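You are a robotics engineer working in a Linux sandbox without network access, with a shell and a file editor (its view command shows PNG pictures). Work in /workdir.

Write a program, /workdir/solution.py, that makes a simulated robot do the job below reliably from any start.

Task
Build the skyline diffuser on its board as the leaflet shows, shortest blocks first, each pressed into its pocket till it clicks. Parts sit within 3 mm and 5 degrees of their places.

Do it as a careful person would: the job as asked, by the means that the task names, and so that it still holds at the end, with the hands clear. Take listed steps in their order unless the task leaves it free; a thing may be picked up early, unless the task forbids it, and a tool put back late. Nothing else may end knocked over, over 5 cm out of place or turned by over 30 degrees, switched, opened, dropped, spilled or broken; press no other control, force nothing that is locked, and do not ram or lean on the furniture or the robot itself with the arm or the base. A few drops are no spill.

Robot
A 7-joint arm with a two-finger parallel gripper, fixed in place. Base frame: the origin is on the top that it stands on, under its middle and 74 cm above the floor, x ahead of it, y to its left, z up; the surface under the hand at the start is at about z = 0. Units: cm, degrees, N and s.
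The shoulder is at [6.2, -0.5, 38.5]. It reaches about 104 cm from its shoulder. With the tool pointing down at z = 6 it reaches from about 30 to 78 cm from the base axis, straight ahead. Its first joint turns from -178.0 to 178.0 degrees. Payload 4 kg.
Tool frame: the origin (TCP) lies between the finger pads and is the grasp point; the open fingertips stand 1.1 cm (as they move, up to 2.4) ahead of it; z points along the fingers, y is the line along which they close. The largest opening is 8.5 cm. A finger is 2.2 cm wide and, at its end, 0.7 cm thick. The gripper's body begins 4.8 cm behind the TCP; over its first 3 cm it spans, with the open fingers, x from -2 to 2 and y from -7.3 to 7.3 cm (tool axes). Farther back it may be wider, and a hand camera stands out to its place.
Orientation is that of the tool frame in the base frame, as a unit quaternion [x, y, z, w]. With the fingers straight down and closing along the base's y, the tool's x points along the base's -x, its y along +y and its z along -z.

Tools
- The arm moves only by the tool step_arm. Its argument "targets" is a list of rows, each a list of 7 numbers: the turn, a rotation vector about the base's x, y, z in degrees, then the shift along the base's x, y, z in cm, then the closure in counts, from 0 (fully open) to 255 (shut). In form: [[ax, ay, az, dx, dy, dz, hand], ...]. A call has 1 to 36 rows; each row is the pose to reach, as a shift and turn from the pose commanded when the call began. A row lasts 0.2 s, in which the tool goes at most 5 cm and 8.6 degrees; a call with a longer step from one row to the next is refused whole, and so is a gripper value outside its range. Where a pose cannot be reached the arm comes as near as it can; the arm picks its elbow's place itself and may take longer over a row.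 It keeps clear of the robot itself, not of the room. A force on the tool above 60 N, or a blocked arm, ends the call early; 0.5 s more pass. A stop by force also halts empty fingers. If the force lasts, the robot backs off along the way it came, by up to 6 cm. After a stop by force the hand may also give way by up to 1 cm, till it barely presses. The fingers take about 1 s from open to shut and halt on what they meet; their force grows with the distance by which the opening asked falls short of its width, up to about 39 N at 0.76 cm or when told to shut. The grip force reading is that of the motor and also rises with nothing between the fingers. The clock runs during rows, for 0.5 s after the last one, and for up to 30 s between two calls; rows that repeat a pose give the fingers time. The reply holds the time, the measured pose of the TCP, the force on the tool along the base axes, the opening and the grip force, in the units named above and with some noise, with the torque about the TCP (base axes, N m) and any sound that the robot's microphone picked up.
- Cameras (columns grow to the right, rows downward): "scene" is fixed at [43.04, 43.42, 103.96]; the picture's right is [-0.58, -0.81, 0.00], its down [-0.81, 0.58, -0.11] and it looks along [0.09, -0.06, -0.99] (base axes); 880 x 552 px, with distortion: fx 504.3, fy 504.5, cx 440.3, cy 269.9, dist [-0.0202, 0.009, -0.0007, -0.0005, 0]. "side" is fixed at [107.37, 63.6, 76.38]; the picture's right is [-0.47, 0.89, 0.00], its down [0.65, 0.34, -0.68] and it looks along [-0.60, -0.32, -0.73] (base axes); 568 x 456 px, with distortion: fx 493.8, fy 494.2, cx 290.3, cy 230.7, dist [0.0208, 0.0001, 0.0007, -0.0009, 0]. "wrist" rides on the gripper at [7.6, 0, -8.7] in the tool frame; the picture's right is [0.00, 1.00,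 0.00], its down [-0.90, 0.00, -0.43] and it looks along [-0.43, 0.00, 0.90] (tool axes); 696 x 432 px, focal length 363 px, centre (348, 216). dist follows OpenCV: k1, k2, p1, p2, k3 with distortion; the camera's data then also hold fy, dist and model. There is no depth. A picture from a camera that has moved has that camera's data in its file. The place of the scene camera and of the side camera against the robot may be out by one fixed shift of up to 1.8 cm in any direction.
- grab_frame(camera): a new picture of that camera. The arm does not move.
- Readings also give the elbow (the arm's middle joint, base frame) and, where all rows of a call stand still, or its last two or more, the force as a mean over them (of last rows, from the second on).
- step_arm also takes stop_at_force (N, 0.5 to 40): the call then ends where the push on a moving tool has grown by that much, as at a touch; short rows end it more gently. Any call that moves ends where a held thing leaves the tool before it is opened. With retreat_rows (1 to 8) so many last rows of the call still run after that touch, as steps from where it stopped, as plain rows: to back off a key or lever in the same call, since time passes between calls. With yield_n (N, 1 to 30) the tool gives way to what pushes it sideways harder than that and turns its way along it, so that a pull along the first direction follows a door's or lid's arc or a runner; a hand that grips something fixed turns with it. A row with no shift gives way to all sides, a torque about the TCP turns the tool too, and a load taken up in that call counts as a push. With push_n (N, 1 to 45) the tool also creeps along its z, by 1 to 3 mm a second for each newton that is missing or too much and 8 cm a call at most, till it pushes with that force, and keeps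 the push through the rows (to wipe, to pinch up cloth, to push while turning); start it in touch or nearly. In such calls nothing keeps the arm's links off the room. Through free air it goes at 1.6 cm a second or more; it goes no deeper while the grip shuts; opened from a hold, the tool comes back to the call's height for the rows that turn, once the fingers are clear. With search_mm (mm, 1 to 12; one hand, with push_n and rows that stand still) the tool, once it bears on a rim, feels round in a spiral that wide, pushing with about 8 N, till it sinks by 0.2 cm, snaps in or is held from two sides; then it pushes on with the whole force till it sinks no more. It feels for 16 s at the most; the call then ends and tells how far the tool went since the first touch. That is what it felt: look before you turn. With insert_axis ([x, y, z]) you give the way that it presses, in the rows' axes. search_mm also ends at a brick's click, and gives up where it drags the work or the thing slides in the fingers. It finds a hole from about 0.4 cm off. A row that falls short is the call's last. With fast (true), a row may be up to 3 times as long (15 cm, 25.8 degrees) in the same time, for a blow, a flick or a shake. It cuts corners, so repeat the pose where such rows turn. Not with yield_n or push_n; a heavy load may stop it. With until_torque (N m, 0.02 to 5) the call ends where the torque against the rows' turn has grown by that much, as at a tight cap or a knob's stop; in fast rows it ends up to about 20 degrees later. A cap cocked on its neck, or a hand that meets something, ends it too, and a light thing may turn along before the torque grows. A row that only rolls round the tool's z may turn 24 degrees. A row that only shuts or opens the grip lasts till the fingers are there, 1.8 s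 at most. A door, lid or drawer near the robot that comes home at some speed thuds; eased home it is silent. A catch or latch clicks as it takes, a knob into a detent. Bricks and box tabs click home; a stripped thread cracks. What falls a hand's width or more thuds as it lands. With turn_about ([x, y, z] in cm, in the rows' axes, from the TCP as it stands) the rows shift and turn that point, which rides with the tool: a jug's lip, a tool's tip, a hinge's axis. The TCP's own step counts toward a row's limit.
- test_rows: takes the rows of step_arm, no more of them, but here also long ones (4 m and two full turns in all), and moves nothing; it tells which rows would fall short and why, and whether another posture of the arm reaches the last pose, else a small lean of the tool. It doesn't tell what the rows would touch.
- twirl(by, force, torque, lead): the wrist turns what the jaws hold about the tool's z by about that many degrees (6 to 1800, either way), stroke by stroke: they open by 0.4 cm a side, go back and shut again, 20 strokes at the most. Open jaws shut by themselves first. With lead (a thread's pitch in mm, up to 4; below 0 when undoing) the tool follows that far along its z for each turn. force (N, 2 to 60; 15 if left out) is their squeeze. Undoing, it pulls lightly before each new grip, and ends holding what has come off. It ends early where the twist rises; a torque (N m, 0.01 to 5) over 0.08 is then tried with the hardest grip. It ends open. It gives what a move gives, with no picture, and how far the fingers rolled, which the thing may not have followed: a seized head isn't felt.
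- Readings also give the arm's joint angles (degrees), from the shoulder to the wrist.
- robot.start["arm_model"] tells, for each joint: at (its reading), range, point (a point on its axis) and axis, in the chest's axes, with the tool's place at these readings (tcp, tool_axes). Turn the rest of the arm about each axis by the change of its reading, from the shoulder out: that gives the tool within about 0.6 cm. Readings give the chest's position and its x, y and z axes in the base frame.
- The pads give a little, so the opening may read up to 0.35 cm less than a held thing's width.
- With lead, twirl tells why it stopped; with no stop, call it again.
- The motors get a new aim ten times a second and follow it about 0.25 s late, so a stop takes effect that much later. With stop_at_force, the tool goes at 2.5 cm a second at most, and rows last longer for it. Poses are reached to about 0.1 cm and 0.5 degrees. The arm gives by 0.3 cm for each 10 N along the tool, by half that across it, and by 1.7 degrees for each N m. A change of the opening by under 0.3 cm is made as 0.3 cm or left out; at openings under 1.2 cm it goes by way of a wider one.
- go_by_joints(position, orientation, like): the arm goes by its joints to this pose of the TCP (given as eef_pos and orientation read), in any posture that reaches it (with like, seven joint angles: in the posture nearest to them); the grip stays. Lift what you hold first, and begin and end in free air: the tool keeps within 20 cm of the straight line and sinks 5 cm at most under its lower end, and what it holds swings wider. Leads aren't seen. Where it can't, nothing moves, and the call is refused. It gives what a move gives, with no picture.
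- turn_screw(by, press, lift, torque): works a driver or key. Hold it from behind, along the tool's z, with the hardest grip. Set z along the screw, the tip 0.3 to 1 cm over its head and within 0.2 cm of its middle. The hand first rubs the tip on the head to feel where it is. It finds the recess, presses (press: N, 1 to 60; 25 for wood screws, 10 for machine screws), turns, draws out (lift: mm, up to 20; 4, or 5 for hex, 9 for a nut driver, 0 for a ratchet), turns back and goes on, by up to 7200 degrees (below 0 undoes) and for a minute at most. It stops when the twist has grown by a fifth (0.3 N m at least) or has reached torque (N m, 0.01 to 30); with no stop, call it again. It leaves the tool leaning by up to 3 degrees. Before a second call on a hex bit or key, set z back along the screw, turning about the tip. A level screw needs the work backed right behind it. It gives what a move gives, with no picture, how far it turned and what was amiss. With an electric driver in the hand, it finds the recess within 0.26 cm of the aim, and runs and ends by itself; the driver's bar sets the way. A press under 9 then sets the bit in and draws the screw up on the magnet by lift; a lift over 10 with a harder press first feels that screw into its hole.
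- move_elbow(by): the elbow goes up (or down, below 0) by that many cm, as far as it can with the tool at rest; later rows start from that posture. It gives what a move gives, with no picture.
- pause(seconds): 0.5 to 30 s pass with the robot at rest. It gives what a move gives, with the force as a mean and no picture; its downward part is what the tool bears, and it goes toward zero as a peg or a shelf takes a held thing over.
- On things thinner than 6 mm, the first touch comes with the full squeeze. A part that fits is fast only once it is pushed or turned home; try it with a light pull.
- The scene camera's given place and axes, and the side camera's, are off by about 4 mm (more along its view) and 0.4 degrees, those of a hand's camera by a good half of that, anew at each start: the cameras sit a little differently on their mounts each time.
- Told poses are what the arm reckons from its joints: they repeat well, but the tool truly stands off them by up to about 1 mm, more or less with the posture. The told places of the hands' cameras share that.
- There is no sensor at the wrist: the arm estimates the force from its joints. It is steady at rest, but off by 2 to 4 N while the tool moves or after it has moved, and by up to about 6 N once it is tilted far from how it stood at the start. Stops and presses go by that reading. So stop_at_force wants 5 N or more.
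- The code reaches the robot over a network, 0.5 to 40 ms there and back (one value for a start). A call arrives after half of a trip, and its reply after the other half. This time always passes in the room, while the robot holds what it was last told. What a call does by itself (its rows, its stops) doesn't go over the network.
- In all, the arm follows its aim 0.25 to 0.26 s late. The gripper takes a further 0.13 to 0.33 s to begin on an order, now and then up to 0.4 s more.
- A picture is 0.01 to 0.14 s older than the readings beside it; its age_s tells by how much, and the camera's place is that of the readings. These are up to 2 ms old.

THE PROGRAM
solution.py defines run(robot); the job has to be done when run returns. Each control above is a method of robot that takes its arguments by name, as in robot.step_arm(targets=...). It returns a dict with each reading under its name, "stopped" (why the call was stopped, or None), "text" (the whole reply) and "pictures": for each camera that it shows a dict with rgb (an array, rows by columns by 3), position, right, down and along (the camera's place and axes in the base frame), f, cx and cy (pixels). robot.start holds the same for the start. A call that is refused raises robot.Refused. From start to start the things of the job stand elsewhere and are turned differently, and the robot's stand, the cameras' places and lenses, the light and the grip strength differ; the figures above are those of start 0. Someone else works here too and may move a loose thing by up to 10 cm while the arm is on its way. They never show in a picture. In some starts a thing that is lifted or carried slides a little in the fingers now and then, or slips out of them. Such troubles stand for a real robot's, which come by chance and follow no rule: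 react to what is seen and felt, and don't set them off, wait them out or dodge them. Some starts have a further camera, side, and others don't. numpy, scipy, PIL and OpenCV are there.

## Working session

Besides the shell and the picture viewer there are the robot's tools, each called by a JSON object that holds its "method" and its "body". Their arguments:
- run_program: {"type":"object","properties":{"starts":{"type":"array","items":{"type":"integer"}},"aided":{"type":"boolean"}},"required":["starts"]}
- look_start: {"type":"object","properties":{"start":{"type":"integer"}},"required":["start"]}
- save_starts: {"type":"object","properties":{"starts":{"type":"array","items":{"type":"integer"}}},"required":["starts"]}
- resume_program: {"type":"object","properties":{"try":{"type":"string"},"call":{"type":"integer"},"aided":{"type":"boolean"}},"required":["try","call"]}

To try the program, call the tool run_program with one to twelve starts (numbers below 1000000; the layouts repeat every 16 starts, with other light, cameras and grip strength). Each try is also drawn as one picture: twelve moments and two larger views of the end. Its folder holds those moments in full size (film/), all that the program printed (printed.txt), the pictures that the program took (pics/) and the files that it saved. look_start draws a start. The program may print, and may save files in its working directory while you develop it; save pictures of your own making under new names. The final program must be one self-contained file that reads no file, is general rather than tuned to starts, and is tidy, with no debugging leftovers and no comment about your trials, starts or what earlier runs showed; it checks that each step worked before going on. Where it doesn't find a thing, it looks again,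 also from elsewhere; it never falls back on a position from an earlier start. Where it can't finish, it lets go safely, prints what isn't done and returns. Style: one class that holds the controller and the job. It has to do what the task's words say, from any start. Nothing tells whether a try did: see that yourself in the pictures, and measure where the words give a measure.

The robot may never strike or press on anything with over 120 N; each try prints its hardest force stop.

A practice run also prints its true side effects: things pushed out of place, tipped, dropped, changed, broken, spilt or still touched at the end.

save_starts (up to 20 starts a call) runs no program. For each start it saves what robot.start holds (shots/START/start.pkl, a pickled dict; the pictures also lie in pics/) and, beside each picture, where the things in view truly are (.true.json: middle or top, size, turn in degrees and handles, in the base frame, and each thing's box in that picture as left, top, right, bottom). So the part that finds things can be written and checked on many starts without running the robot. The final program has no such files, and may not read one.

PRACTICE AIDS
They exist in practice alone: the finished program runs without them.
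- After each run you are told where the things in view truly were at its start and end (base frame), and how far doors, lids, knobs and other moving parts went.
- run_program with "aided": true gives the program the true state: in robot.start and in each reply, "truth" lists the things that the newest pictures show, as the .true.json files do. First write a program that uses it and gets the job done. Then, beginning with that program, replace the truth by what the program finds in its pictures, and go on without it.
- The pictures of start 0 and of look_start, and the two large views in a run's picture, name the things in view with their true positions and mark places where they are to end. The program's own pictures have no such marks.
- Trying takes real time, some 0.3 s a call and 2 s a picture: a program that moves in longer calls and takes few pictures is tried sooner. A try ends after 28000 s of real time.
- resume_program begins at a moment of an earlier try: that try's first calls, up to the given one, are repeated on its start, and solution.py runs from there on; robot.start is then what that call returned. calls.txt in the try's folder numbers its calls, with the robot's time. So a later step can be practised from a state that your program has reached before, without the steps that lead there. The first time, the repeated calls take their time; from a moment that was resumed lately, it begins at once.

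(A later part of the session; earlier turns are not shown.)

```bash
cd /workdir && cat src/3_see.py
```

```text
    # ---------------------------------------------------------------- pictures

    @staticmethod
    def camera_pose(picture):
        pose = shift(*picture["position"])
        axes = np.array([picture["right"], picture["down"], picture["along"]]).T
        pose[:3, :3] = Rotation.from_matrix(axes).as_matrix()
        return pose

    def make_view(self, picture, on_hand):
        matrix = np.array([[picture["f"], 0, picture["cx"] - 0.5],
                           [0, picture.get("fy", picture["f"]), picture["cy"] - 0.5], [0, 0, 1]])
        image = np.array(picture["rgb"], np.float32)
        if "dist" in picture:
            image = cv2.undistort(image, matrix, np.array(picture["dist"], float))
        return Record(image=cv2.GaussianBlur(image, (0, 0), 0.6), focal=np.diag(matrix)[:2], centre=matrix[:2, 2],
                      told=self.camera_pose(picture), on_hand=on_hand, paints=None,
                      hand=[(self.tool @ pose, half) for pose, half in self.finger_boxes(self.reading["finger_gap"])])

    def look(self, camera="wrist"):
        return self.make_view(self.robot.grab_frame(camera=camera)["pictures"][camera], camera == "wrist")

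    def eye(self, view):
        return view.told @ self.mount if view.on_hand else view.told

    @staticmethod
    def project(view, seen):
        """Pixels of points given in the camera's frame."""
        return seen[..., :2] / np.maximum(seen[..., 2:], 0.3) * view.focal + view.centre

    def cover(self, view, boxes):
        """The pixels that these boxes take up."""
        mask = np.zeros(view.image.shape[:2], np.uint8)
        for solid in boxes:
            seen = carry(inv(self.eye(view)), corners(solid))
            if seen[:, 2].max() > 1:
                cv2.fillConvexPoly(mask, cv2.convexHull(np.round(self.project(view, seen)).astype(np.int32)), 1)
        return mask > 0

    def paints(self, view):
        """For each paint, from 0 to 1, how much each pixel looks like it. The board's wood is the yardstick."""
        if view.paints is None:
            raw = cv2.GaussianBlur(view.image, (0, 0), 0.8) + 2
            view.paints = {"label": ramp(np.log(raw[..., 2] / raw[..., 0]) + 0.35, 0.5),
                           "light": np.log(raw[..., 1])}
            if self.wood is not None and view.on_hand:
                r, g, b = np.log(raw / self.wood).transpose(2, 0, 1)
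                warm, cool, light = r - g, b - g, np.maximum(r, g)
                plain = ramp(0.33 - np.abs(warm), 0.12)
                found = {"yellow": ramp(-0.36 - cool, 0.2) * ramp(0.03 - warm - 0.2 * cool, 0.08),
                         "teal": ramp(-0.38 - warm, 0.2) * ramp(0.1 - warm * 0.5 - cool, 0.1),
                         "red": ramp(warm + 0.25 * cool - 0.36, 0.16),
                         "black": plain * ramp(b - r - 0.67 * light - 0.6, 0.25) * ramp(-0.2 - light, 0.3),
                         "paper": plain * ramp(cool - 0.1, 0.1) * ramp(light + 0.9, 0.3)}
                found["wood"] = np.clip(1 - sum(found.values()) - view.paints["label"], 0, 1)
                view.paints.update(found)
        return view.paints

    def votes(self, view, paint, known=()):
        """An image that is above 0 where the paint shows, below 0 where it doesn't, 0 where nothing can be told."""
        paints = self.paints(view)
        if paint == "light":
            vote = np.clip(8 * (paints[paint] - cv2.GaussianBlur(paints[paint], (0, 0), 5)), -1, 1)
        elif paint in HEIGHT:
            others = sum(paints[colour] for colour in HEIGHT if colour != paint)
            vote = 2 * paints[paint] - 1 + 0.9 * np.minimum(others, 1 - paints[paint])
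        else:
            vote = 2 * paints[paint] - 1
        vote[self.cover(view, grown(view.hand if view.on_hand else [], 0.1) + list(known))] = 0
        return vote.astype(np.float32)

    # ---------------------------------------------------------------- finding things by their paint

    def evidence(self, views, votes, patches, poses):
        """For each pose, the summed votes of the patches, and the most that they could have come to."""
        total, most = np.zeros((2, len(poses)))
        for paint in {part.paint for part in patches}:
            points, normals, weights = (np.concatenate([getattr(part, name) for part in patches if part.paint == paint])
                                        for name in ("points", "normals", "weights"))
            for view, vote in zip(views, votes):
                for first in range(0, len(poses), 2000):
                    some = slice(first, first + 2000)
                    relative = inv(self.eye(view)) @ poses[some]
                    seen = carry(relative, points)
                    eyes = inv(relative)[:, :3, 3]
                    facing = np.maximum(eyes @ normals.T - (points * normals).sum(1), 0) / norm(eyes, axis=1)[:, None]
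                    shown = sample(vote[paint], self.project(view, seen)) * facing
                    total[some] += shown @ weights
                    most[some] += np.abs(shown) @ np.abs(weights)
        return total, most

    def polish(self, views, votes, patches, pose, pivot, spread, rounds=7):
        """Improves a pose by ever smaller random trials about a pivot of its own."""
        for size in np.geomspace(1, 0.15, rounds):
            changes = self.random.normal(size=(40 * np.count_nonzero(spread), 6)) * spread * size
            changes[0] = 0
            middle = shift(*carry(pose, [pivot])[0])
            trials = middle @ twist(changes) @ inv(middle) @ pose
            total, most = self.evidence(views, votes, patches, trials)
            pose = trials[np.argmax(total)]
        return Record(pose=pose, total=total.max(), share=total.max() / max(most[np.argmax(total)], 1e-6))

    @staticmethod
    def block_patches(colour, pose=np.eye(4)):
        across, top = np.linspace(-1.55, 1.55, 5), HEIGHT[colour]
        levels = np.linspace(FOOT + 0.35, top - 0.35, int(top * 0.7) + 1)
        faces = [(np.eye(4), grid(across, across, [top]), 4 * HALF ** 2, (0, 0, 1)),
                 (np.eye(4), grid(across * 0.7, across * 0.7, [0]), -2 * FOOT_HALF ** 2, (0, 0, -1))]
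        faces += [(turn("z", 90 * side), grid([HALF], across, levels), 2 * HALF * (top - FOOT), (1, 0, 0))
                  for side in range(4)]
        return [patch(colour, carry(pose @ side, points), area, (pose @ side)[:3, :3] @ normal)
                for side, points, area, normal in faces]

    def spot_board(self, views):
        """The board's rough pose, from its label, a cool strip amid wood, and from its ribs and blocks."""
        middle, top = np.mean(LABEL_Y), [BOARD_TOP]
        along, across = np.linspace(-6.6, 6.6, 15), np.array([-1.0, 1.0])
        label = [patch("label", grid(along, middle + 0.5 * across, top), 2.0),
                 patch("label", grid(along, middle + 1.3 * across, top), -2.0),
                 patch("label", grid(7.7 * across, middle + 0.4 * across, top), -0.6)]
        patches = list(label)
        filled = {block.cell: block.colour for block in self.in_state("set", "seated")}
        ring = np.array([(1, 0, 0), (-1, 0, 0), (0, 1, 0), (0, -1, 0)])
        for cell, (x, y) in POCKETS.items():
            if cell in filled:
                top_face = self.block_patches(filled[cell], shift(x, y, POCKET_FLOOR))[0]
                patches.append(patch(filled[cell], top_face.points[::3], 0.2))
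            else:
                patches += [patch("light", (x, y, BOARD_TOP) + size * ring, weight)
                            for size, weight in ((2.0, 0.15), (1.35, -0.15))]
        votes = [{paint: self.votes(view, paint) for paint in {part.paint for part in patches}} for view in views]
        spots = grid(np.arange(-40, 100, 0.7), np.arange(-100, 100, 0.7), top)
        spots = spots[np.abs(norm(spots - self.shoulder, axis=1) - 62) < 28]
        around = 1.3 * np.r_[ring, grid(0.7 * across, 0.7 * across, [0])]
        thin = [patch("label", 0.3 * ring, 1.0), patch("label", around, -1.0)]
        order = np.argsort(-self.evidence(views, votes, thin, shift(*spots.T))[0])[:700]
        strips = (shift(*spots[order, :2].T, 0)[:, None] @ turn("z", np.arange(0, 180, 5))).reshape(-1, 4, 4)
        scores, trials = self.evidence(views, votes, label, strips @ shift(0, -middle, 0))[0], []
        for _ in range(3):
            strip = strips[np.argmax(scores)]
            scores[norm(strips[:, :3, 3] - strip[:3, 3], axis=1) < 6] = -np.inf
            trials += [self.polish(views, votes, patches, strip @ turn("z", flip) @ shift(0, -middle, 0),
                                   (0, middle, 0), np.array([0.6, 0.6, 0, 0, 0, 3])) for flip in (0, 180)]
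        return max(trials, key=lambda trial: trial.total)

    def spot_sheet(self, views):
        """The leaflet, if it shows: its margin is paper, while its map and the table beside it are not."""
        face = turn("x", SHEET_LEAN)
        along, up = np.linspace(-SHEET_HALF + 0.5, SHEET_HALF - 0.5, 30), np.linspace(1, 13, 8)
        beside = np.linspace(0, 6, 5)
        patches = [patch("paper", carry(face, grid(along, [0.3, 0.9], [0])), 3.0),
                   patch("paper", carry(face, grid(along[[0, -1]], up, [0])), 2.0),
                   patch("paper", carry(face, grid([-19.5, -9.5, 4.0, 6.2, 19.0], up, [0])), 2.0),
                   patch("paper", carry(face @ shift(*MAP_MIDDLE, 0), grid(beside - 3, beside - 3, [0])), -4.0),
                   patch("paper", grid(along, [-0.4, -1.5], [0]), -3.0),
                   patch("paper", carry(face, grid([-SHEET_HALF - 0.6, SHEET_HALF + 0.6], beside, [0])), -2.0)]
        votes = [{"paper": self.votes(view, "paper")} for view in views]
        around = grid(np.arange(0, 360, 4), np.arange(-24, 25, 3), np.arange(10, 40, 1.5))
        poses = self.board.pose @ turn("z", around[:, 0]) @ shift(around[:, 1], around[:, 2], 0)
        if self.sheet:
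            offsets = np.arange(-12, 12.1, 1.5)
            poses = self.sheet.pose @ twist(grid(offsets, offsets, [0], [0], [0], np.arange(-28, 29, 4)))
        total, most = self.evidence(views, votes, patches, poses)
        found = self.polish(views, votes, patches, poses[np.argmax(total - 0.5 * most)], (0, 0, 0),
                            np.array([1.5, 1.5, 0, 0, 0, 3]), 9)
        return found if found.share > 0.85 and found.total > 5 else None

    def read_map(self, views):
        """The colour of each pocket on the leaflet's map from above; empty if it can't be read."""
        slots = [colour for colour in HEIGHT for _ in range(COUNT[colour])]
        marks = np.array([grid([x - 1, x + 1], [y - 1, y + 1], [0]) for x, y in POCKETS.values()]) * MAP_SCALE
        best, colours = 0, {}
        for x, y in MAP_MIDDLE + grid(np.linspace(-1.2, 1.2, 7), np.linspace(-0.8, 0.8, 5)):
            points = carry(self.sheet.pose @ turn("x", SHEET_LEAN) @ shift(x, y, 0), marks)
            shown, looks = np.zeros((len(POCKETS), len(slots))), np.zeros((len(POCKETS), 1))
            for view in views:
                pixels = self.project(view, carry(inv(self.eye(view)), points))
                free = self.in_sight(view, points.reshape(-1, 3), self.solids()).reshape(points.shape[:2])
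                shown += np.array([(sample(self.paints(view)[colour], pixels) * free).sum(1) for colour in slots]).T
                looks += free.sum(1, keepdims=True)
            shown /= np.maximum(looks, 1)
            cells, picks = linear_sum_assignment(-shown)
            if shown[cells, picks].sum() > best and np.sum(shown[cells, picks] < 0.5) <= 1:
                best, colours = shown[cells, picks].sum(), {cell: slots[pick] for cell, pick in zip(POCKETS, picks)}
        return colours

    def resting_poses(self, colour):
        """Ways for a block to rest with its body's middle over the origin, in groups: upright, upside down, lying."""
        top = HEIGHT[colour]
        lying = shift(-(top + FOOT) / 2, 0, HALF) @ turn("y", 90)
        square = turn("z", np.arange(0, 90, 15))
        return [square, square @ shift(0, 0, top) @ turn("y", 180), turn("z", np.arange(0, 360, 15)) @ lying]

    def unexplained(self, colour, views, *ignored):
        """The votes for a colour, but for those that the blocks of the model account for."""
        known = [self.block_boxes(colour, block.pose)[0] for block in self.blocks if block.colour == colour]
        return [{colour: self.votes(view, colour, grown(known, 0.1) + list(ignored))} for view in views]

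    def painted_spots(self, colour, views, votes, levels):
        """Free spots round the board that show a paint in most views, the likeliest first, and their odds."""
        spots = grid(np.arange(-50, 51), np.arange(-40, 41), levels)
        odds = 1 - 0.7 * ramp(np.max(np.abs(spots[:, :2]) - (36, 30), axis=1), 10)
        spots = carry(self.board.pose, spots)
        total, most = self.evidence(views, votes, [patch(colour, np.zeros((1, 3)), 1.0)], shift(*spots.T))
        good = np.nonzero(total > np.maximum(0.45 * most, 0.4))[0]
        good = good[distance_to(spots[good], self.room_boxes(for_hand=False) + self.solids()).min(1) > 1]
        good = good[np.argsort(-(total * odds)[good])[:500]]
        return spots[good], odds[good]

    def find_blocks(self, colour, views):
        """Adds the blocks of a colour that rest on the table and that the model lacks."""
        top, patches, groups = HEIGHT[colour], self.block_patches(colour), self.resting_poses(colour)
        pivot, spread = (0, 0, (top + FOOT) / 2), np.array([0.5, 0.5, 0, 0, 0, 7])
        votes = self.unexplained(colour, views)
        wide = [{colour: cv2.dilate(vote[colour], np.ones((7, 7)))} for vote in votes]
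        spots, odds = self.painted_spots(colour, views, wide, [HALF])
        poses = (shift(*spots.T[:2], 0)[:, None] @ np.concatenate(groups)).reshape(-1, 4, 4)
        kinds = np.concatenate([np.full(len(group), kind) for kind, group in enumerate(groups)])
        kinds, odds = np.tile(kinds, len(spots)), np.repeat(odds, len(kinds))
        scores = self.evidence(views, votes, patches, poses)[0]
        middles = carry(poses, [pivot])[:, 0]
        for _ in range(self.missing(colour) + 10):
            if not self.missing(colour) or not len(poses) or np.max(scores * odds) < 3:
                return
            near = norm(middles[:, :2] - middles[np.argmax(scores * odds), :2], axis=1) < 2 + top / 3
            ranks = scores * odds * near
            picks = [np.argmax(ranks * (kinds == kind)) for kind in set(kinds[ranks > 3])]
            trials = [self.polish(views, votes, patches, poses[pick], pivot, spread) for pick in picks]
            block = self.confirm(colour, trials, views, ON_TABLE)
            if block:
                self.blocks.append(block)
                votes = self.unexplained(colour, views)
                stale = (scores > 3) & (norm(middles - block.pose[:3, 3], axis=1) < 25)
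                scores[stale] = self.evidence(views, votes, patches, poses[stale])[0]
            else:
                for pick in picks:
                    odds[(kinds == kinds[pick]) & (norm(middles - middles[pick], axis=1) < 3)] = 0

    def spot_stray(self, colour, views, ruled_out, around=None):
        """The middle of the likeliest heap of a paint that no block accounts for, or None."""
        votes = [{colour: cv2.GaussianBlur(cv2.dilate(vote[colour], np.ones((13, 13))), (0, 0), 8)}
                 for vote in self.unexplained(colour, views, self.sheet_box())]
        spots = self.painted_spots(colour, views, votes, np.arange(2, 18))[0]
        for spot in ruled_out:
            spots = spots[norm(spots - spot, axis=1) > 6]
        if around is not None:
            spots = spots[norm(spots - around, axis=1) < 9]
        if len(spots):
            heap = spots[norm(spots - spots[0], axis=1) < 1 + HEIGHT[colour] * 0.7]
            return heap[:int(2 * HEIGHT[colour])].mean(0)

    def find_stray(self, colour, views, spot):
        """The block whose middle is near a spot, in whatever way it has come to rest there; or None."""
        pivot, patches = (0, 0, (HEIGHT[colour] + FOOT) / 2), self.block_patches(colour)
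        votes = self.unexplained(colour, views)
        heights = np.linspace(-0.99, 0.99, 120)
        turns = (turn("z", 137.5 * np.arange(120)) @ turn("y", np.degrees(np.arccos(heights))))[:, None]
        turns = (turns @ turn("z", np.arange(0, 90, 18))).reshape(-1, 4, 4) @ shift(0, 0, -pivot[2])
        middles = np.tile(spot, (len(turns), 1))
        for stride in (1.2, 0.7, 0.4):
            tried = middles[:, None] + stride * np.r_[np.zeros((1, 3)), np.eye(3), -np.eye(3), grid(*[(-0.7, 0.7)] * 3)]
            poses = shift(*np.moveaxis(tried, 2, 0)) @ turns[:, None]
            scores = self.evidence(views, votes, patches, poses.reshape(-1, 4, 4))[0].reshape(len(turns), -1)
            middles = tried[np.arange(len(turns)), np.argmax(scores, axis=1)]
        poses = (shift(*middles.T) @ turns)[np.argsort(-scores.max(1))[:12]]
        spread = np.array([0.3, 0.3, 0.3, 6, 6, 6])
        return self.confirm(colour, [self.polish(views, votes, patches, pose, pivot, spread, 4) for pose in poses],
                            views, ANY_WAY)

    def confirm(self, colour, trials, views, slack):
        """Of trial poses, the block whose edges show best and that has room, if any. Either end may be the foot."""
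        best, found = 0, None
        body = grown(self.block_boxes(colour, np.eye(4))[:1], -0.5)
        obstacles = self.room_boxes(for_hand=False) + self.kit_boxes()
        for trial in trials:
            if trial.share < 0.45 or trial.total < 0.5 * max(other.total for other in trials):
                continue
            flipped = trial.pose @ shift(0, 0, HEIGHT[colour] + FOOT) @ turn("x", 180)
            for pose in (trial.pose,) if slack is ON_TABLE and abs(flipped[2, 2]) > 0.5 else (trial.pose, flipped):
                block = Record(colour=colour, pose=pose, state="loose", cell=None, slack=slack, moves=0, was_home=False)
                fit = self.fit_block(block, views, slack)
                block.pose = fit.pose
                score = fit.contrast * (1.1 if fit.pose[2, 2] > 0.9 else 1)
                has_room = clearance(fit.pose[None], body, obstacles)[0] > 0
                if fit.support > 0.6 and fit.seen > 25 and has_room and score > best:
                    best, found = score, block
        return found

    def missing(self, colour):
        return COUNT[colour] - sum(block.colour == colour for block in self.blocks)

    # ---------------------------------------------------------------- fitting things by their edges

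    def solids(self, *without):
        """The boxes that can hide an edge."""
        return ([self.board_box(POCKET_LIP - 0.1), box(np.eye(4), PLATE_X, PLATE_Y, PLATE_Z)]
                + self.boxes_of(["loose"], without, 0.15) + self.boxes_of(["held", "set", "seated"], without, -0.03))

    def in_sight(self, view, points, solids):
        eye = self.eye(view)
        seen = carry(inv(eye), points)
        pixels = self.project(view, seen)
        free = (seen[:, 2] > 2) & (pixels > 4).all(1) & (pixels < np.array(view.image.shape[1::-1]) - 5).all(1)
        free[free] = ~hidden(eye[:3, 3], points[free], solids + view.hand)
        return free

    def match_edges(self, view, edges, pose, solids, reach):
        """Looks across each visible edge point, as far as reach, for the edge in the picture."""
        counts = [len(edge.points) for edge in edges]
        along, middle, faces, paint = (np.repeat([getattr(edge, name) for edge in edges], counts, axis=0)
                                       for name in ("along", "middle", "faces", "paint"))
        points, part = np.concatenate([edge.points for edge in edges]), np.repeat(1 / np.array(counts), counts)
        relative = inv(self.eye(view)) @ pose
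        sight = inv(relative)[:3, 3] - points
        widths = view.focal[0] * np.einsum("nfi,ni->nf", faces, sight / np.sum(sight ** 2, axis=1, keepdims=True))
        crease = widths.min(1) > 1
        keep = np.where(crease, widths.min(1), widths.max(1)) > 2.5
        keep[keep] = self.in_sight(view, carry(pose, points[keep]), solids)
        within = self.project(view, carry(relative, points + 0.1 * (middle - points)))[None]
        for colour in set(HEIGHT) & set(self.paints(view)):
            keep &= (sample(self.paints(view)[colour], within)[0] < 0.6) | ~np.isin(paint, list(set(HEIGHT) - {colour}))
        if not keep.any():
            return None
        points, crease, paint = points[keep], crease[keep], paint[keep]
        seen = carry(relative, points)
        pixels = self.project(view, seen)
        tangent = self.project(view, carry(relative, points + 0.05 * along[keep])) - pixels
        tangent /= np.maximum(norm(tangent, axis=1, keepdims=True), 1e-9)
        normal = tangent[:, ::-1] * (1, -1)
        inward = self.project(view, carry(relative, points + 0.05 * (middle[keep] - points))) - pixels
        normal[(normal * inward).sum(1) > 0] *= -1
        scale = view.focal[0] / seen[:, 2]
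        stride = np.maximum(reach * scale, 3.5) / 10
        line = pixels[:, None] + (stride[:, None] * np.arange(-11, 12))[..., None] * normal[:, None]
        out, side = (np.maximum(stride, 1)[:, None] * normal)[:, None], 1.2 * tangent[:, None]
        inner, outer = (sum(sample(view.image, line + sign * out + k * side) for k in (-1, 0, 1)) / 3
                        for sign in (-1, 1))
        step = np.where((paint == "pocket")[:, None], np.maximum((outer - inner).sum(2), 0) / np.sqrt(3),
                        norm(outer - inner, axis=2))
        score = step / (norm(inner + outer, axis=2).mean(1, keepdims=True) / 2 + 25)
        for name in set(paint) & set(self.paints(view)):
            rows = paint == name
            inside, outside = (sample(self.paints(view)[name], line[rows] + sign * 2.5 * out[rows]) for sign in (-1, 1))
            beyond = 1.0 if name == "wood" else np.where(crease[rows, None], 0.1 + 0.9 * outside, 1 - 0.5 * outside)
            score[rows] *= (0.1 + 0.9 * inside) * beyond
        score[:, 1:-1] *= (step[:, 1:-1] >= step[:, :-2]) & (step[:, 1:-1] >= step[:, 2:])
        best = 1 + np.argmax(score[:, 1:-1] * np.exp(-(np.arange(-10, 11) / 11) ** 2), axis=1)
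        every = np.arange(len(points))
        before, peak, after = (step[every, best + k] for k in (-1, 0, 1))
        fraction = np.clip(0.5 * (after - before) / np.maximum(2 * peak - before - after, 1e-6), -0.5, 0.5)
        target = pixels + (stride * (best - 11 + fraction))[:, None] * normal
        return Record(view=view, points=points, target=target, normal=normal, scale=scale, score=score[every, best],
                      weight=ramp(score[every, best] - 0.06, 0.08), part=part[keep] * np.where(paint == "wood", 0.1, 1))

    def fit(self, edges, pose, frame, slack, views, solids, reaches, calibrate=False):
        """Moves a pose, about a frame and within its slack, till the edges lie on those in the pictures.

        solids(pose) gives what may hide them. With calibrate, the camera's mount is fitted too. The result
        tells how many edge points were seen, the share of them that support the pose, and their contrast.
        """
        start, mount, change = pose, self.mount, np.zeros(12)
        prior = np.diag(1 / np.r_[slack, ON_MOUNT if calibrate else np.full(6, 1e-5)] ** 2)
        result = Record(pose=pose, support=0.0, seen=0, contrast=0.0)
        for reach in reaches:
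            matches = [match for view in views if (match := self.match_edges(view, edges, pose, solids(pose), reach))]
            if not matches:
                break
            weight, scale, score, part = (np.concatenate([getattr(match, name) for match in matches])
                                          for name in ("weight", "scale", "score", "part"))
            for softness in (0.6, 0.4, 0.3, 0.25):
                errors, slopes = map(np.concatenate, zip(*(self.edge_errors(match, pose, frame) for match in matches)))
                trust = weight / (1 + (errors / np.maximum(softness * reach * scale, 0.8)) ** 2) ** 2
                normal = slopes.T @ (slopes * trust[:, None]) + prior
                change += np.linalg.solve(normal, slopes.T @ (errors * trust) - prior @ change)
                pose = frame @ twist(change[:6]) @ inv(frame) @ start
                if calibrate:
                    self.mount = mount @ twist(change[6:])
            close = np.abs(errors) < np.maximum(0.12 * scale, 1.3)
            result = Record(pose=pose, support=np.average(close * weight, weights=part), seen=len(errors),
                            contrast=np.sum(close * np.minimum(score, 0.2) - 0.06))
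        return result

    def edge_errors(self, match, pose, frame):
        """How far each edge point is from its match, in pixels, and how pose and mount change that."""
        eye = self.eye(match.view)
        seen = carry(inv(eye) @ pose, match.points)
        errors = ((match.target - self.project(match.view, seen)) * match.normal).sum(1)
        pull = np.c_[match.normal, -(match.normal * seen[:, :2]).sum(1) / seen[:, 2]]
        pull *= match.view.focal[0] / seen[:, 2:]
        to_frame = inv(frame) @ eye
        framed = pull @ to_frame[:3, :3].T
        return errors, np.c_[framed, np.radians(np.cross(carry(to_frame, seen), framed)),
                             -pull, -np.radians(np.cross(seen, pull))]

    def fit_block(self, block, views, slack, reaches=(0.8, 0.4, 0.2), frame=None):
        body, foot = self.block_boxes(block.colour, np.eye(4))
        others = self.solids(block)
        return self.fit(edges_of(body, block.colour) + edges_of(foot, "wood"), block.pose,
                        shift(*(block.pose @ body[0])[:3, 3]) if frame is None else frame, slack, views,
                        lambda pose: others + grown(self.block_boxes(block.colour, pose), -0.03), reaches)

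    def fit_board(self, views, slack=ON_TABLE, reaches=(0.8, 0.4, 0.2), calibrate=False):
        """Fits the rim, the label, the empty pockets and the blocks that are seated."""
        top, frame = (BOARD_TOP, BOARD_TOP), np.eye(4)
        edges = edges_of(box(frame, (-BOARD_X, BOARD_X), (-BOARD_Y, BOARD_Y), top), "wood", 0.6)
        edges += edges_of(box(frame, LABEL_X, LABEL_Y, top), "label")
        filled = {block.cell: block.colour for block in self.in_state("set", "seated")}
        for cell, (x, y) in POCKETS.items():
            if cell in filled:
                edges += edges_of(self.block_boxes(filled[cell], shift(x, y, POCKET_FLOOR))[0], filled[cell], 0.5)
            else:
                span = (-POCKET_HALF, POCKET_HALF)
                edges += edges_of(box(shift(x, y, POCKET_LIP), span, span, (0, 0)), "pocket", 0.6)
        start = self.board.pose

        def solids(pose):
            self.set_board(pose)
            return self.solids()

        fit = self.fit(edges, start, start, slack, views, solids, reaches, calibrate)
        self.set_board(start)
        return fit
```

```bash
cd /workdir && cat src/4_survey.py src/5_plan.py
```

```text
    # ---------------------------------------------------------------- looking round

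    def look_at(self, target, distance=46.0, lean=20.0, spin=0.0):
        """A list with one wrist picture of a point, from near the lean and spin asked; empty if no pose is free."""
        options = grid(np.arange(-20, 56, 5), spin + np.array([0, -30, 30]), [0, 8])
        axes = (turn("z", self.bearing(np.asarray(target))) @ turn("y", -options[:, 0])
                @ turn("z", 180 + options[:, 1]) @ DOWN)
        aim = self.lens @ turn("x", 17 if self.held else 7) @ shift(0, 0, distance + options[:, 2])
        poses = shift(*(target - (axes @ aim)[:, :3, 3]).T) @ axes
        joints, fits = self.inverse(poses)
        fits &= self.agility(joints) > AGILITY
        fits &= clearance(poses, self.hand_boxes(FULL_GAP), self.obstacles(), 2.5) > 2
        fits &= poses[:, 2, 3] > (19 if self.sheet or distance < 35 else 31)
        costs = np.abs(options[:, 0] - lean) + np.abs(options[:, 1] - spin) + 2 * options[:, 2]
        for pick in [i for i in np.argsort(costs) if fits[i]][:3]:
            try:
                self.travel(poses[pick])
                view = self.look()
                view.hand += grown(self.load_boxes(self.tool), 1.0)
                return [view]
            except self.troubles as reason:
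                print(f"A view is out of reach: {reason}")
        return []

    def overview(self, places, **how):
        """Pictures of places on the table, given in the board's frame."""
        return [view for x, y in places for view in self.look_at(carry(self.board.pose, [(x, y, 0)])[0], **how)]

    def leave_start(self):
        """Lifts the hand and swings it toward the work before the wrist turns, since a wall may be near."""
        self.rise(max(40 - self.tool[2, 3], 2))
        swing = (self.bearing(self.board.pose[:3, 3]) - self.bearing(self.tool[:3, 3]) + 180) % 360 - 180
        swings = np.linspace(0, swing, 2 + int(abs(swing) / 60))[1:]
        self.follow(self.joints + np.outer(swings, np.eye(7)[0]))

    def find_board(self):
        """Finds the board, and on it calibrates the wrist camera's mount and colours. Returns the pictures."""
        scene = self.make_view(self.robot.start["pictures"]["scene"], False)
        self.board = Record(pose=self.spot_board([scene]).pose)
        self.leave_start()
        for spin in (0, 60, -60):
            views = self.overview([(21, -3), (-21, -3), (0, -3)], spin=spin)
            spotted = self.spot_board(views)
            self.board.pose, self.mount = spotted.pose, np.eye(4)
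            fit = self.fit_board(views, calibrate=True)
            if fit.support > 0.6:
                self.set_board(fit.pose)
                for side in (-120, 0, 120):
                    views += self.look_at(self.board.pose[:3, 3] + (0, 0, BOARD_TOP), 29, 0, side)
                fit = self.calibrate(views)
            if fit.support > 0.8 and len(views) >= 4:
                self.set_board(fit.pose)
                self.measure_wood(views)
                return views
            fixed = [self.look(name) for name in self.robot.start["pictures"] if name != "wrist"]
            self.board.pose = max((self.spot_board([view]) for view in fixed), key=lambda found: found.total).pose
        raise RuntimeError("the board was not found")

    def calibrate(self, views):
        """Fits board and camera mount together. As a shift of the one looks like a shift of the other till the
        wrist rolls, the fit starts from several such shifts, until all pictures agree."""
        pose, mount, trials = self.board.pose, self.mount, []
        for offset in sorted(0.45 * grid(range(-2, 3), range(-2, 3), [0]), key=norm)[:13]:
            self.mount = mount @ shift(*offset)
            self.set_board(shift(*(self.eye(views[0])[:2, :3] @ offset), 0) @ pose)
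            trials.append((self.fit_board(views, reaches=(0.8, 0.5, 0.3, 0.2, 0.15), calibrate=True), self.mount))
            if trials[-1][0].support > 0.95:
                break
        fit, self.mount = max(trials, key=lambda trial: trial[0].support)
        return fit

    def measure_wood(self, views):
        rim = carry(self.board.pose, grid([-8.7, 8.7], np.linspace(-9, 9, 12), [BOARD_TOP]))
        shades = [sample(view.image, self.project(view, carry(inv(self.eye(view)), rim))[None])[0][
                      self.in_sight(view, rim, [])] for view in views]
        self.wood = np.median(np.concatenate(shades), axis=0) + 2
        for view in views:
            view.paints = None

    def read_leaflet(self, views):
        for spin in (0, 60, -60, None):
            self.sheet = None
            self.sheet = self.spot_sheet(views)
            target = carry(self.board.pose, [(0, 16, 0)])[0]
            if self.sheet:
                self.colours = self.read_map(views)
                target = carry(self.sheet.pose @ turn("x", SHEET_LEAN), [(*MAP_MIDDLE, 0)])[0]
            if self.colours:
                return
            if spin is not None:
                views += self.look_at(target, 40, spin=spin)
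        raise RuntimeError("the leaflet could not be read")

    def inspect(self, colour, views, spot):
        """Looks at a spot from three sides, and adds the block of that colour if there is one."""
        close = [view for side in (-120, 0, 120) for view in self.look_at(spot, 33, 0, side)]
        views += close
        missing = self.missing(colour)
        self.find_blocks(colour, views)
        if close and self.missing(colour) == missing:
            spot = self.spot_stray(colour, views, [], spot)
            block = spot is not None and self.find_stray(colour, close + views[:3], spot)
            self.blocks += [block] if block else []

    def take_stock(self, views):
        """Finds all loose blocks, looking closer and from further places for as long as some are missing."""
        self.blocks, inspected = self.in_state("held", "set", "seated"), []
        for places, spin in (([], 0), ([(17, -14), (-17, -14)], 50), ([(17, 8), (-17, 8)], -50),
                             ([(36, -3), (-36, -3)], 0), ([(0, -22)], 0)):
            views += self.overview(places, spin=spin + self.random.uniform(-20, 20))
            for colour in filter(self.missing, reversed(HEIGHT)):
                self.find_blocks(colour, views)
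            for colour in filter(self.missing, HEIGHT):
                spot = self.spot_stray(colour, views, [spot for paint, spot in inspected if paint == colour])
                if spot is not None and len(inspected) < 4:
                    inspected.append((colour, spot))
                    self.inspect(colour, views, spot)
            if not any(map(self.missing, HEIGHT)):
                break
        for block in self.in_state("loose"):
            self.table_points.append(block.pose[:2, 3])
            for cell in self.free_cells(block.colour):
                off = inv(self.seat(cell)) @ block.pose
                square = np.abs(off[:3, :3]).max(1).min() > 0.99 and off[2, 2] > 0
                if square and (np.abs(off[:3, 3]) < (0.4, 0.4, 1.0)).all() and self.jammed.count(cell) < 2:
                    block.state, block.cell, block.pose = "set", cell, self.seat(cell)

    def prepare(self):
        views = self.find_board()
        self.read_leaflet(views)
        self.take_stock(views)

    def survey(self):
        """Finds the board and the loose blocks anew, after something was not as the model had it."""
        views, self.doubtful = self.doubtful, []
        if not self.held:
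            self.set_gap(FULL_GAP)
        for spin in (0, 70, -70):
            places = [(0, -8)] if spin else [(21, -3), (-21, -3), (0, -3)]
            views += self.overview(places, spin=spin + self.random.uniform(-15, 15))
            before = self.board.pose
            fits = [self.fit_board(views)]
            self.set_board(self.spot_board(views).pose)
            fits.append(self.fit_board(views))
            best = max(fits, key=lambda fit: fit.support * fit.seen)
            self.set_board(best.pose if best.support > 0.5 else before)
            if best.support > 0.5:
                break
        else:
            raise RuntimeError("the board was not found again")
        self.sheet = self.spot_sheet(views) or self.sheet
        self.take_stock(views)

    # ---------------------------------------------------------------- planning

    def grips(self, colour):
        """Tool poses in a block's frame, which lean about the line on which the fingers close, and their costs."""
        top = HEIGHT[colour]
        deepest = top - FOOT - 0.3
        depths = np.unique(np.minimum([1.7, 2.1, 3.1, (3.1 + deepest) / 2, deepest], deepest))
        lean, depth = grid(np.arange(-180, 180, 7.5), depths).T
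        overhang = 1.1 * np.abs(np.sin(np.radians(lean))) + np.maximum(np.cos(np.radians(lean)), 0)
        level = top - depth + overhang * (np.abs(lean) < 110)
        poses = shift(0, 0, level) @ turn("y", lean) @ DOWN @ shift(0, 0, 1 - self.fingertip(GRIP_GAP))
        free = clearance(poses, self.hand_boxes(NARROW_GAP), self.block_boxes(colour, np.eye(4))) > 0.3
        return poses[free], np.interp(depth, [1.7, 2.1, 3.1, 10], [1.0, 0.2, 0, 1.0])[free]

    def rate(self, tools, *without, gap=NARROW_GAP):
        """What it costs to have the hand at each of these poses; inf where it can't go down to them."""
        flat, costs = tools.reshape(-1, 4, 4), np.full(tools.shape[:-2], np.inf)
        some = np.nonzero((flat[:, 2, 0] > -0.55) & (np.abs(flat[:, 2, 1]) < 0.6) & (flat[:, 2, 2] < 0.05))[0]
        joints, fits = self.inverse(flat[some])
        column = [joints]
        for lift in (4, 8, 13):
            joints, fits_above = self.inverse(shift(0, 0, lift) @ flat[some], column[-1])
            fits &= fits_above & (np.abs(joints - column[-1]).max(1) < 30)
            column.append(joints)
        fits[fits] = clearance(flat[some[fits]], self.hand_boxes(gap), self.obstacles(*without), 0.2) > 0.1
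        poses, column = flat[some[fits]], np.array(column)[:, fits]
        room = clearance(poses, self.hand_boxes(WIDE_GAP), self.room_boxes() + self.loose_boxes(*without))
        margin = np.minimum(column - JOINT_LOW, JOINT_HIGH - column).min((0, 2))
        agility = np.min([self.agility(joints) for joints in column], axis=0)
        tilt = np.degrees(np.arccos(np.clip(-poses[:, 2, 2], -1, 1)))
        to_wall = distance_to(carry(poses, [(0, 0, -self.links[2])])[:, 0], self.wall_boxes()).min(1)
        costs.flat[some[fits]] = ((tilt / 40) ** 2 + 2 * np.maximum(-poses[:, 2, 0], 0) + 4 * np.abs(poses[:, 2, 1])
                                  + 1.2 * (1 - room) + np.maximum(1 - margin / 12, 0)
                                  + np.sum((column[-1][:, [4, 6]] / (100, 280)) ** 2, axis=1)
                                  + np.interp(agility / AGILITY, [0.6, 1, 1.5], [10, 1, 0])
                                  + np.interp(to_wall, [8, 16], [6, 0]))
        for failed in self.failed_poses:
            costs += 2.0 * (np.abs(tools - failed) / (0.3, 0.3, 0.3, 2.0) < 1).all((-1, -2))
        return costs

    def table_poses(self, block):
        """Upright and lying poses for a block, at spots that are roomy and well away from the table's rim."""
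        spots = carry(self.board.pose, grid(np.arange(-36, 37, 2), np.arange(-30, 31, 2), [HALF]))
        spots = spots[self.inland(spots) > 0.5]
        others = self.room_boxes() + self.loose_boxes(block) + [self.board_box()]
        room = distance_to(spots, others).min(1)
        scores = (np.minimum(room, 9) + 0.4 * np.minimum(self.inland(spots), RIM) - 50 * (room < 2 * HALF)
                  - 0.1 * np.abs(norm(spots[:, :2] - self.shoulder[:2], axis=1) - 52))
        chosen = []
        for _ in range(10):
            chosen.append(spots[np.argmax(scores)])
            scores[norm(spots - chosen[-1], axis=1) < 6] = -np.inf
        ways = np.concatenate(self.resting_poses(block.colour))[::2]
        poses = (shift(*np.array(chosen).T[:2], 0)[:, None] @ ways).reshape(-1, 4, 4)
        return poses[clearance(poses, self.block_boxes(block.colour, np.eye(4)), others, 2.5) > 2]

    def free_cells(self, colour):
        filled = [block.cell for block in self.in_state("set", "seated")]
        return [cell for cell in self.colours if self.colours[cell] == colour and cell not in filled]

    def rate_seats(self, block, grips):
        """Costs of setting a block in, by free pocket, quarter turn and grip. A leaning hand is a last resort."""
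        seats = np.array([self.seat(cell) for cell in self.free_cells(block.colour)])
        tools = seats[:, None, None] @ QUARTERS[:, None] @ grips
        off_board = norm((tools @ self.lens - self.board.pose)[..., :2, 3], axis=-1)
        leaning = np.interp(-tools[..., 2, 2], [0.45, 0.46, 0.9, 0.93], [np.inf, 4 * REGRIP, 4 * REGRIP, 0])
        return self.rate(tools, block) + 0.04 * off_board + leaning

    def rate_put_downs(self, block, grips):
        """Poses on the table, and by pose, quarter turn and grip the costs of going on from there with new grips."""
        poses = self.table_poses(block)
        later, costs = self.grips(block.colour)
        visits = self.rate(poses[:, None, None] @ QUARTERS[:, None] @ later, block).min(1)
        to_go = self.rate_seats(block, later).min((0, 1))
        fees = REGRIP * (1 + ramp(RIM - self.inland(poses[:, :3, 3]), RIM))
        for _ in range(3):
            onward = fees + np.minimum(np.min(visits + costs + to_go, axis=1), DEAD_END)
            to_go = np.minimum(to_go, np.min(visits + onward[:, None], axis=0, initial=np.inf))
        if block.colour != self.colour_in_turn():
            onward += 8 * ramp(16 - self.distance_to_work(poses[:, :3, 3]), 12)
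        return poses, self.rate(poses[:, None, None] @ QUARTERS[:, None] @ grips, block) + onward[:, None, None]

    def distance_to_work(self, points):
        work = [block for block in self.in_state("loose") if block.colour == self.colour_in_turn()]
        return np.min([norm(points - block.pose[:3, 3], axis=1) for block in work], axis=0, initial=100)

    def rate_picks(self, block, regrip, *without):
        """A block's grips, and what it costs to take it by each and get it into its pocket."""
        grips, costs = self.grips(block.colour)
        picks = self.rate(block.pose @ QUARTERS[:, None] @ grips, block, *without) + costs
        some = np.isfinite(picks).any(0)
        grips, picks = grips[some], picks[:, some]
        onward = np.full(len(grips), np.inf)
        if block.colour == self.colour_in_turn():
            onward = self.rate_seats(block, grips).min((0, 1))
        if regrip and len(grips):
            onward = np.minimum(onward, self.rate_put_downs(block, grips)[1].min((0, 1), initial=np.inf))
        return (QUARTERS[:, None] @ grips).reshape(-1, 4, 4), (picks + onward).ravel()

    def choose_pick(self, blocks):
        """The cheapest of these blocks to take and its grip, or None."""
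        best, choice = np.inf, None
        for regrip in (False, True):
            for block in blocks:
                grips, costs = self.rate_picks(block, regrip)
                if len(costs) and costs.min() + 0.5 * block.moves < best:
                    best, choice = costs.min() + 0.5 * block.moves, (block, grips[np.argmin(costs)])
            if best < REGRIP + 2:
                break
        return choice

    def blocks_in_way(self, block):
        """The fewest loose blocks that would have to go for the hand to grip this one, or else to drag it."""
        others = [other for other in self.in_state("loose") if other is not block]
        grips, costs = self.rate_picks(block, True, *others)
        tools, costs = block.pose @ grips[np.isfinite(costs)], costs[np.isfinite(costs)]
        if not len(tools) or not others:
            body = self.block_boxes(block.colour, np.eye(4))
            return [other for other in others if not other.moves
                    and clearance(block.pose[None], body, self.block_boxes(other.colour, other.pose), 4) < 4]
        hits = np.array([clearance(tools, self.hand_boxes(WIDE_GAP), self.block_boxes(other.colour, other.pose)) < 0.5
                         for other in others])
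        best = np.argmin(costs + np.array([4 + 4 * other.moves for other in others]) @ hits)
        return [other for other, hit in zip(others, hits[:, best]) if hit]

    def touching(self, points, tools):
        """The tool's poses, shifted till the lowest part of the shut fingertips rests on the points."""
        lowest = np.clip(-10 * tools[..., 2, :2], (-1.1, -0.75), (1.1, 0.75))
        tips = tools @ shift(*lowest.T, self.fingertip(0))
        return shift(*(points - tips[..., :3, 3]).T) @ tools

    def top_of(self, block):
        """The point on a block's surface that lies above the middle of its body."""
        pose, half = self.block_boxes(block.colour, block.pose)[0]
        return pose[:3, 3] + (0, 0, np.min(half / np.maximum(np.abs(pose[2, :3]), 1e-6)))

    def rate_touches(self, block, offsets=(0,)):
        """Poses in which the shut fingertips rest on a block, so far off its middle, and their costs; the best
        come first. An upright hand is cheapest by far."""
        spin, lean, roll, offset = grid(range(0, 360, 15), [0, 5, 10, 20, 30, 40, 50], [0, 45, -45, 180], offsets).T
        points = self.top_of(block) + offset[:, None] * turn("z", spin)[:, :3, 0]
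        touches = self.touching(points, turn("z", spin) @ turn("y", lean) @ turn("z", roll) @ DOWN)
        costs = self.rate(touches, block, gap=0) + 0.5 * lean + offset
        best = np.argsort(costs)[:300]
        return touches[best], costs[best]

    def choose_drag(self, block):
        """Where to press on a block that can't be gripped as it lies, and the shift that takes it to where it can."""
        touches, costs = self.rate_touches(block, (0, 1.3))
        angle, length = grid(np.radians(np.arange(0, 360, 30)), [3, 6, 10]).T
        ways = np.c_[length * np.cos(angle), length * np.sin(angle), 0 * angle]
        moves = shift(*ways.T)
        paths = shift(*np.linspace(0, ways, 6).T) @ block.pose
        others = self.room_boxes() + self.kit_boxes(block)[1:]
        room = clearance(paths.reshape(-1, 4, 4), self.block_boxes(block.colour, np.eye(4)), others, 5).reshape(-1, 6)
        grips = (QUARTERS[:, None] @ self.grips(block.colour)[0]).reshape(-1, 4, 4)
        picks = np.minimum(self.rate(moves[:, None] @ block.pose @ grips, block).min(1), DEAD_END)
        squeeze = np.maximum(np.minimum(room[:, 0], 0.3) - room.min(1), 0)
        outward = norm((moves @ block.pose - self.board.pose)[:, :2, 3], axis=1)
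        picks += 100 * squeeze - room[:, -1] + 0.3 * length + 0.2 * outward + self.random.normal(size=len(ways))
        costs = costs + self.rate(moves[:, None] @ touches, block, gap=0) + picks[:, None]
        if not np.isfinite(costs.min()):
            raise RuntimeError(f"the hand can't get at the {block.colour} block")
        way, touch = np.unravel_index(np.argmin(costs), costs.shape)
        return touches[touch], ways[way]

    def opening_for(self, tool, block):
        """How wide the fingers can open there."""
        narrow, wide = (clearance(tool[None], self.finger_boxes(gap), self.obstacles(block))[0]
                        for gap in (NARROW_GAP, WIDE_GAP))
        return WIDE_GAP if wide > min(narrow - 0.05, 0.3) else NARROW_GAP
```

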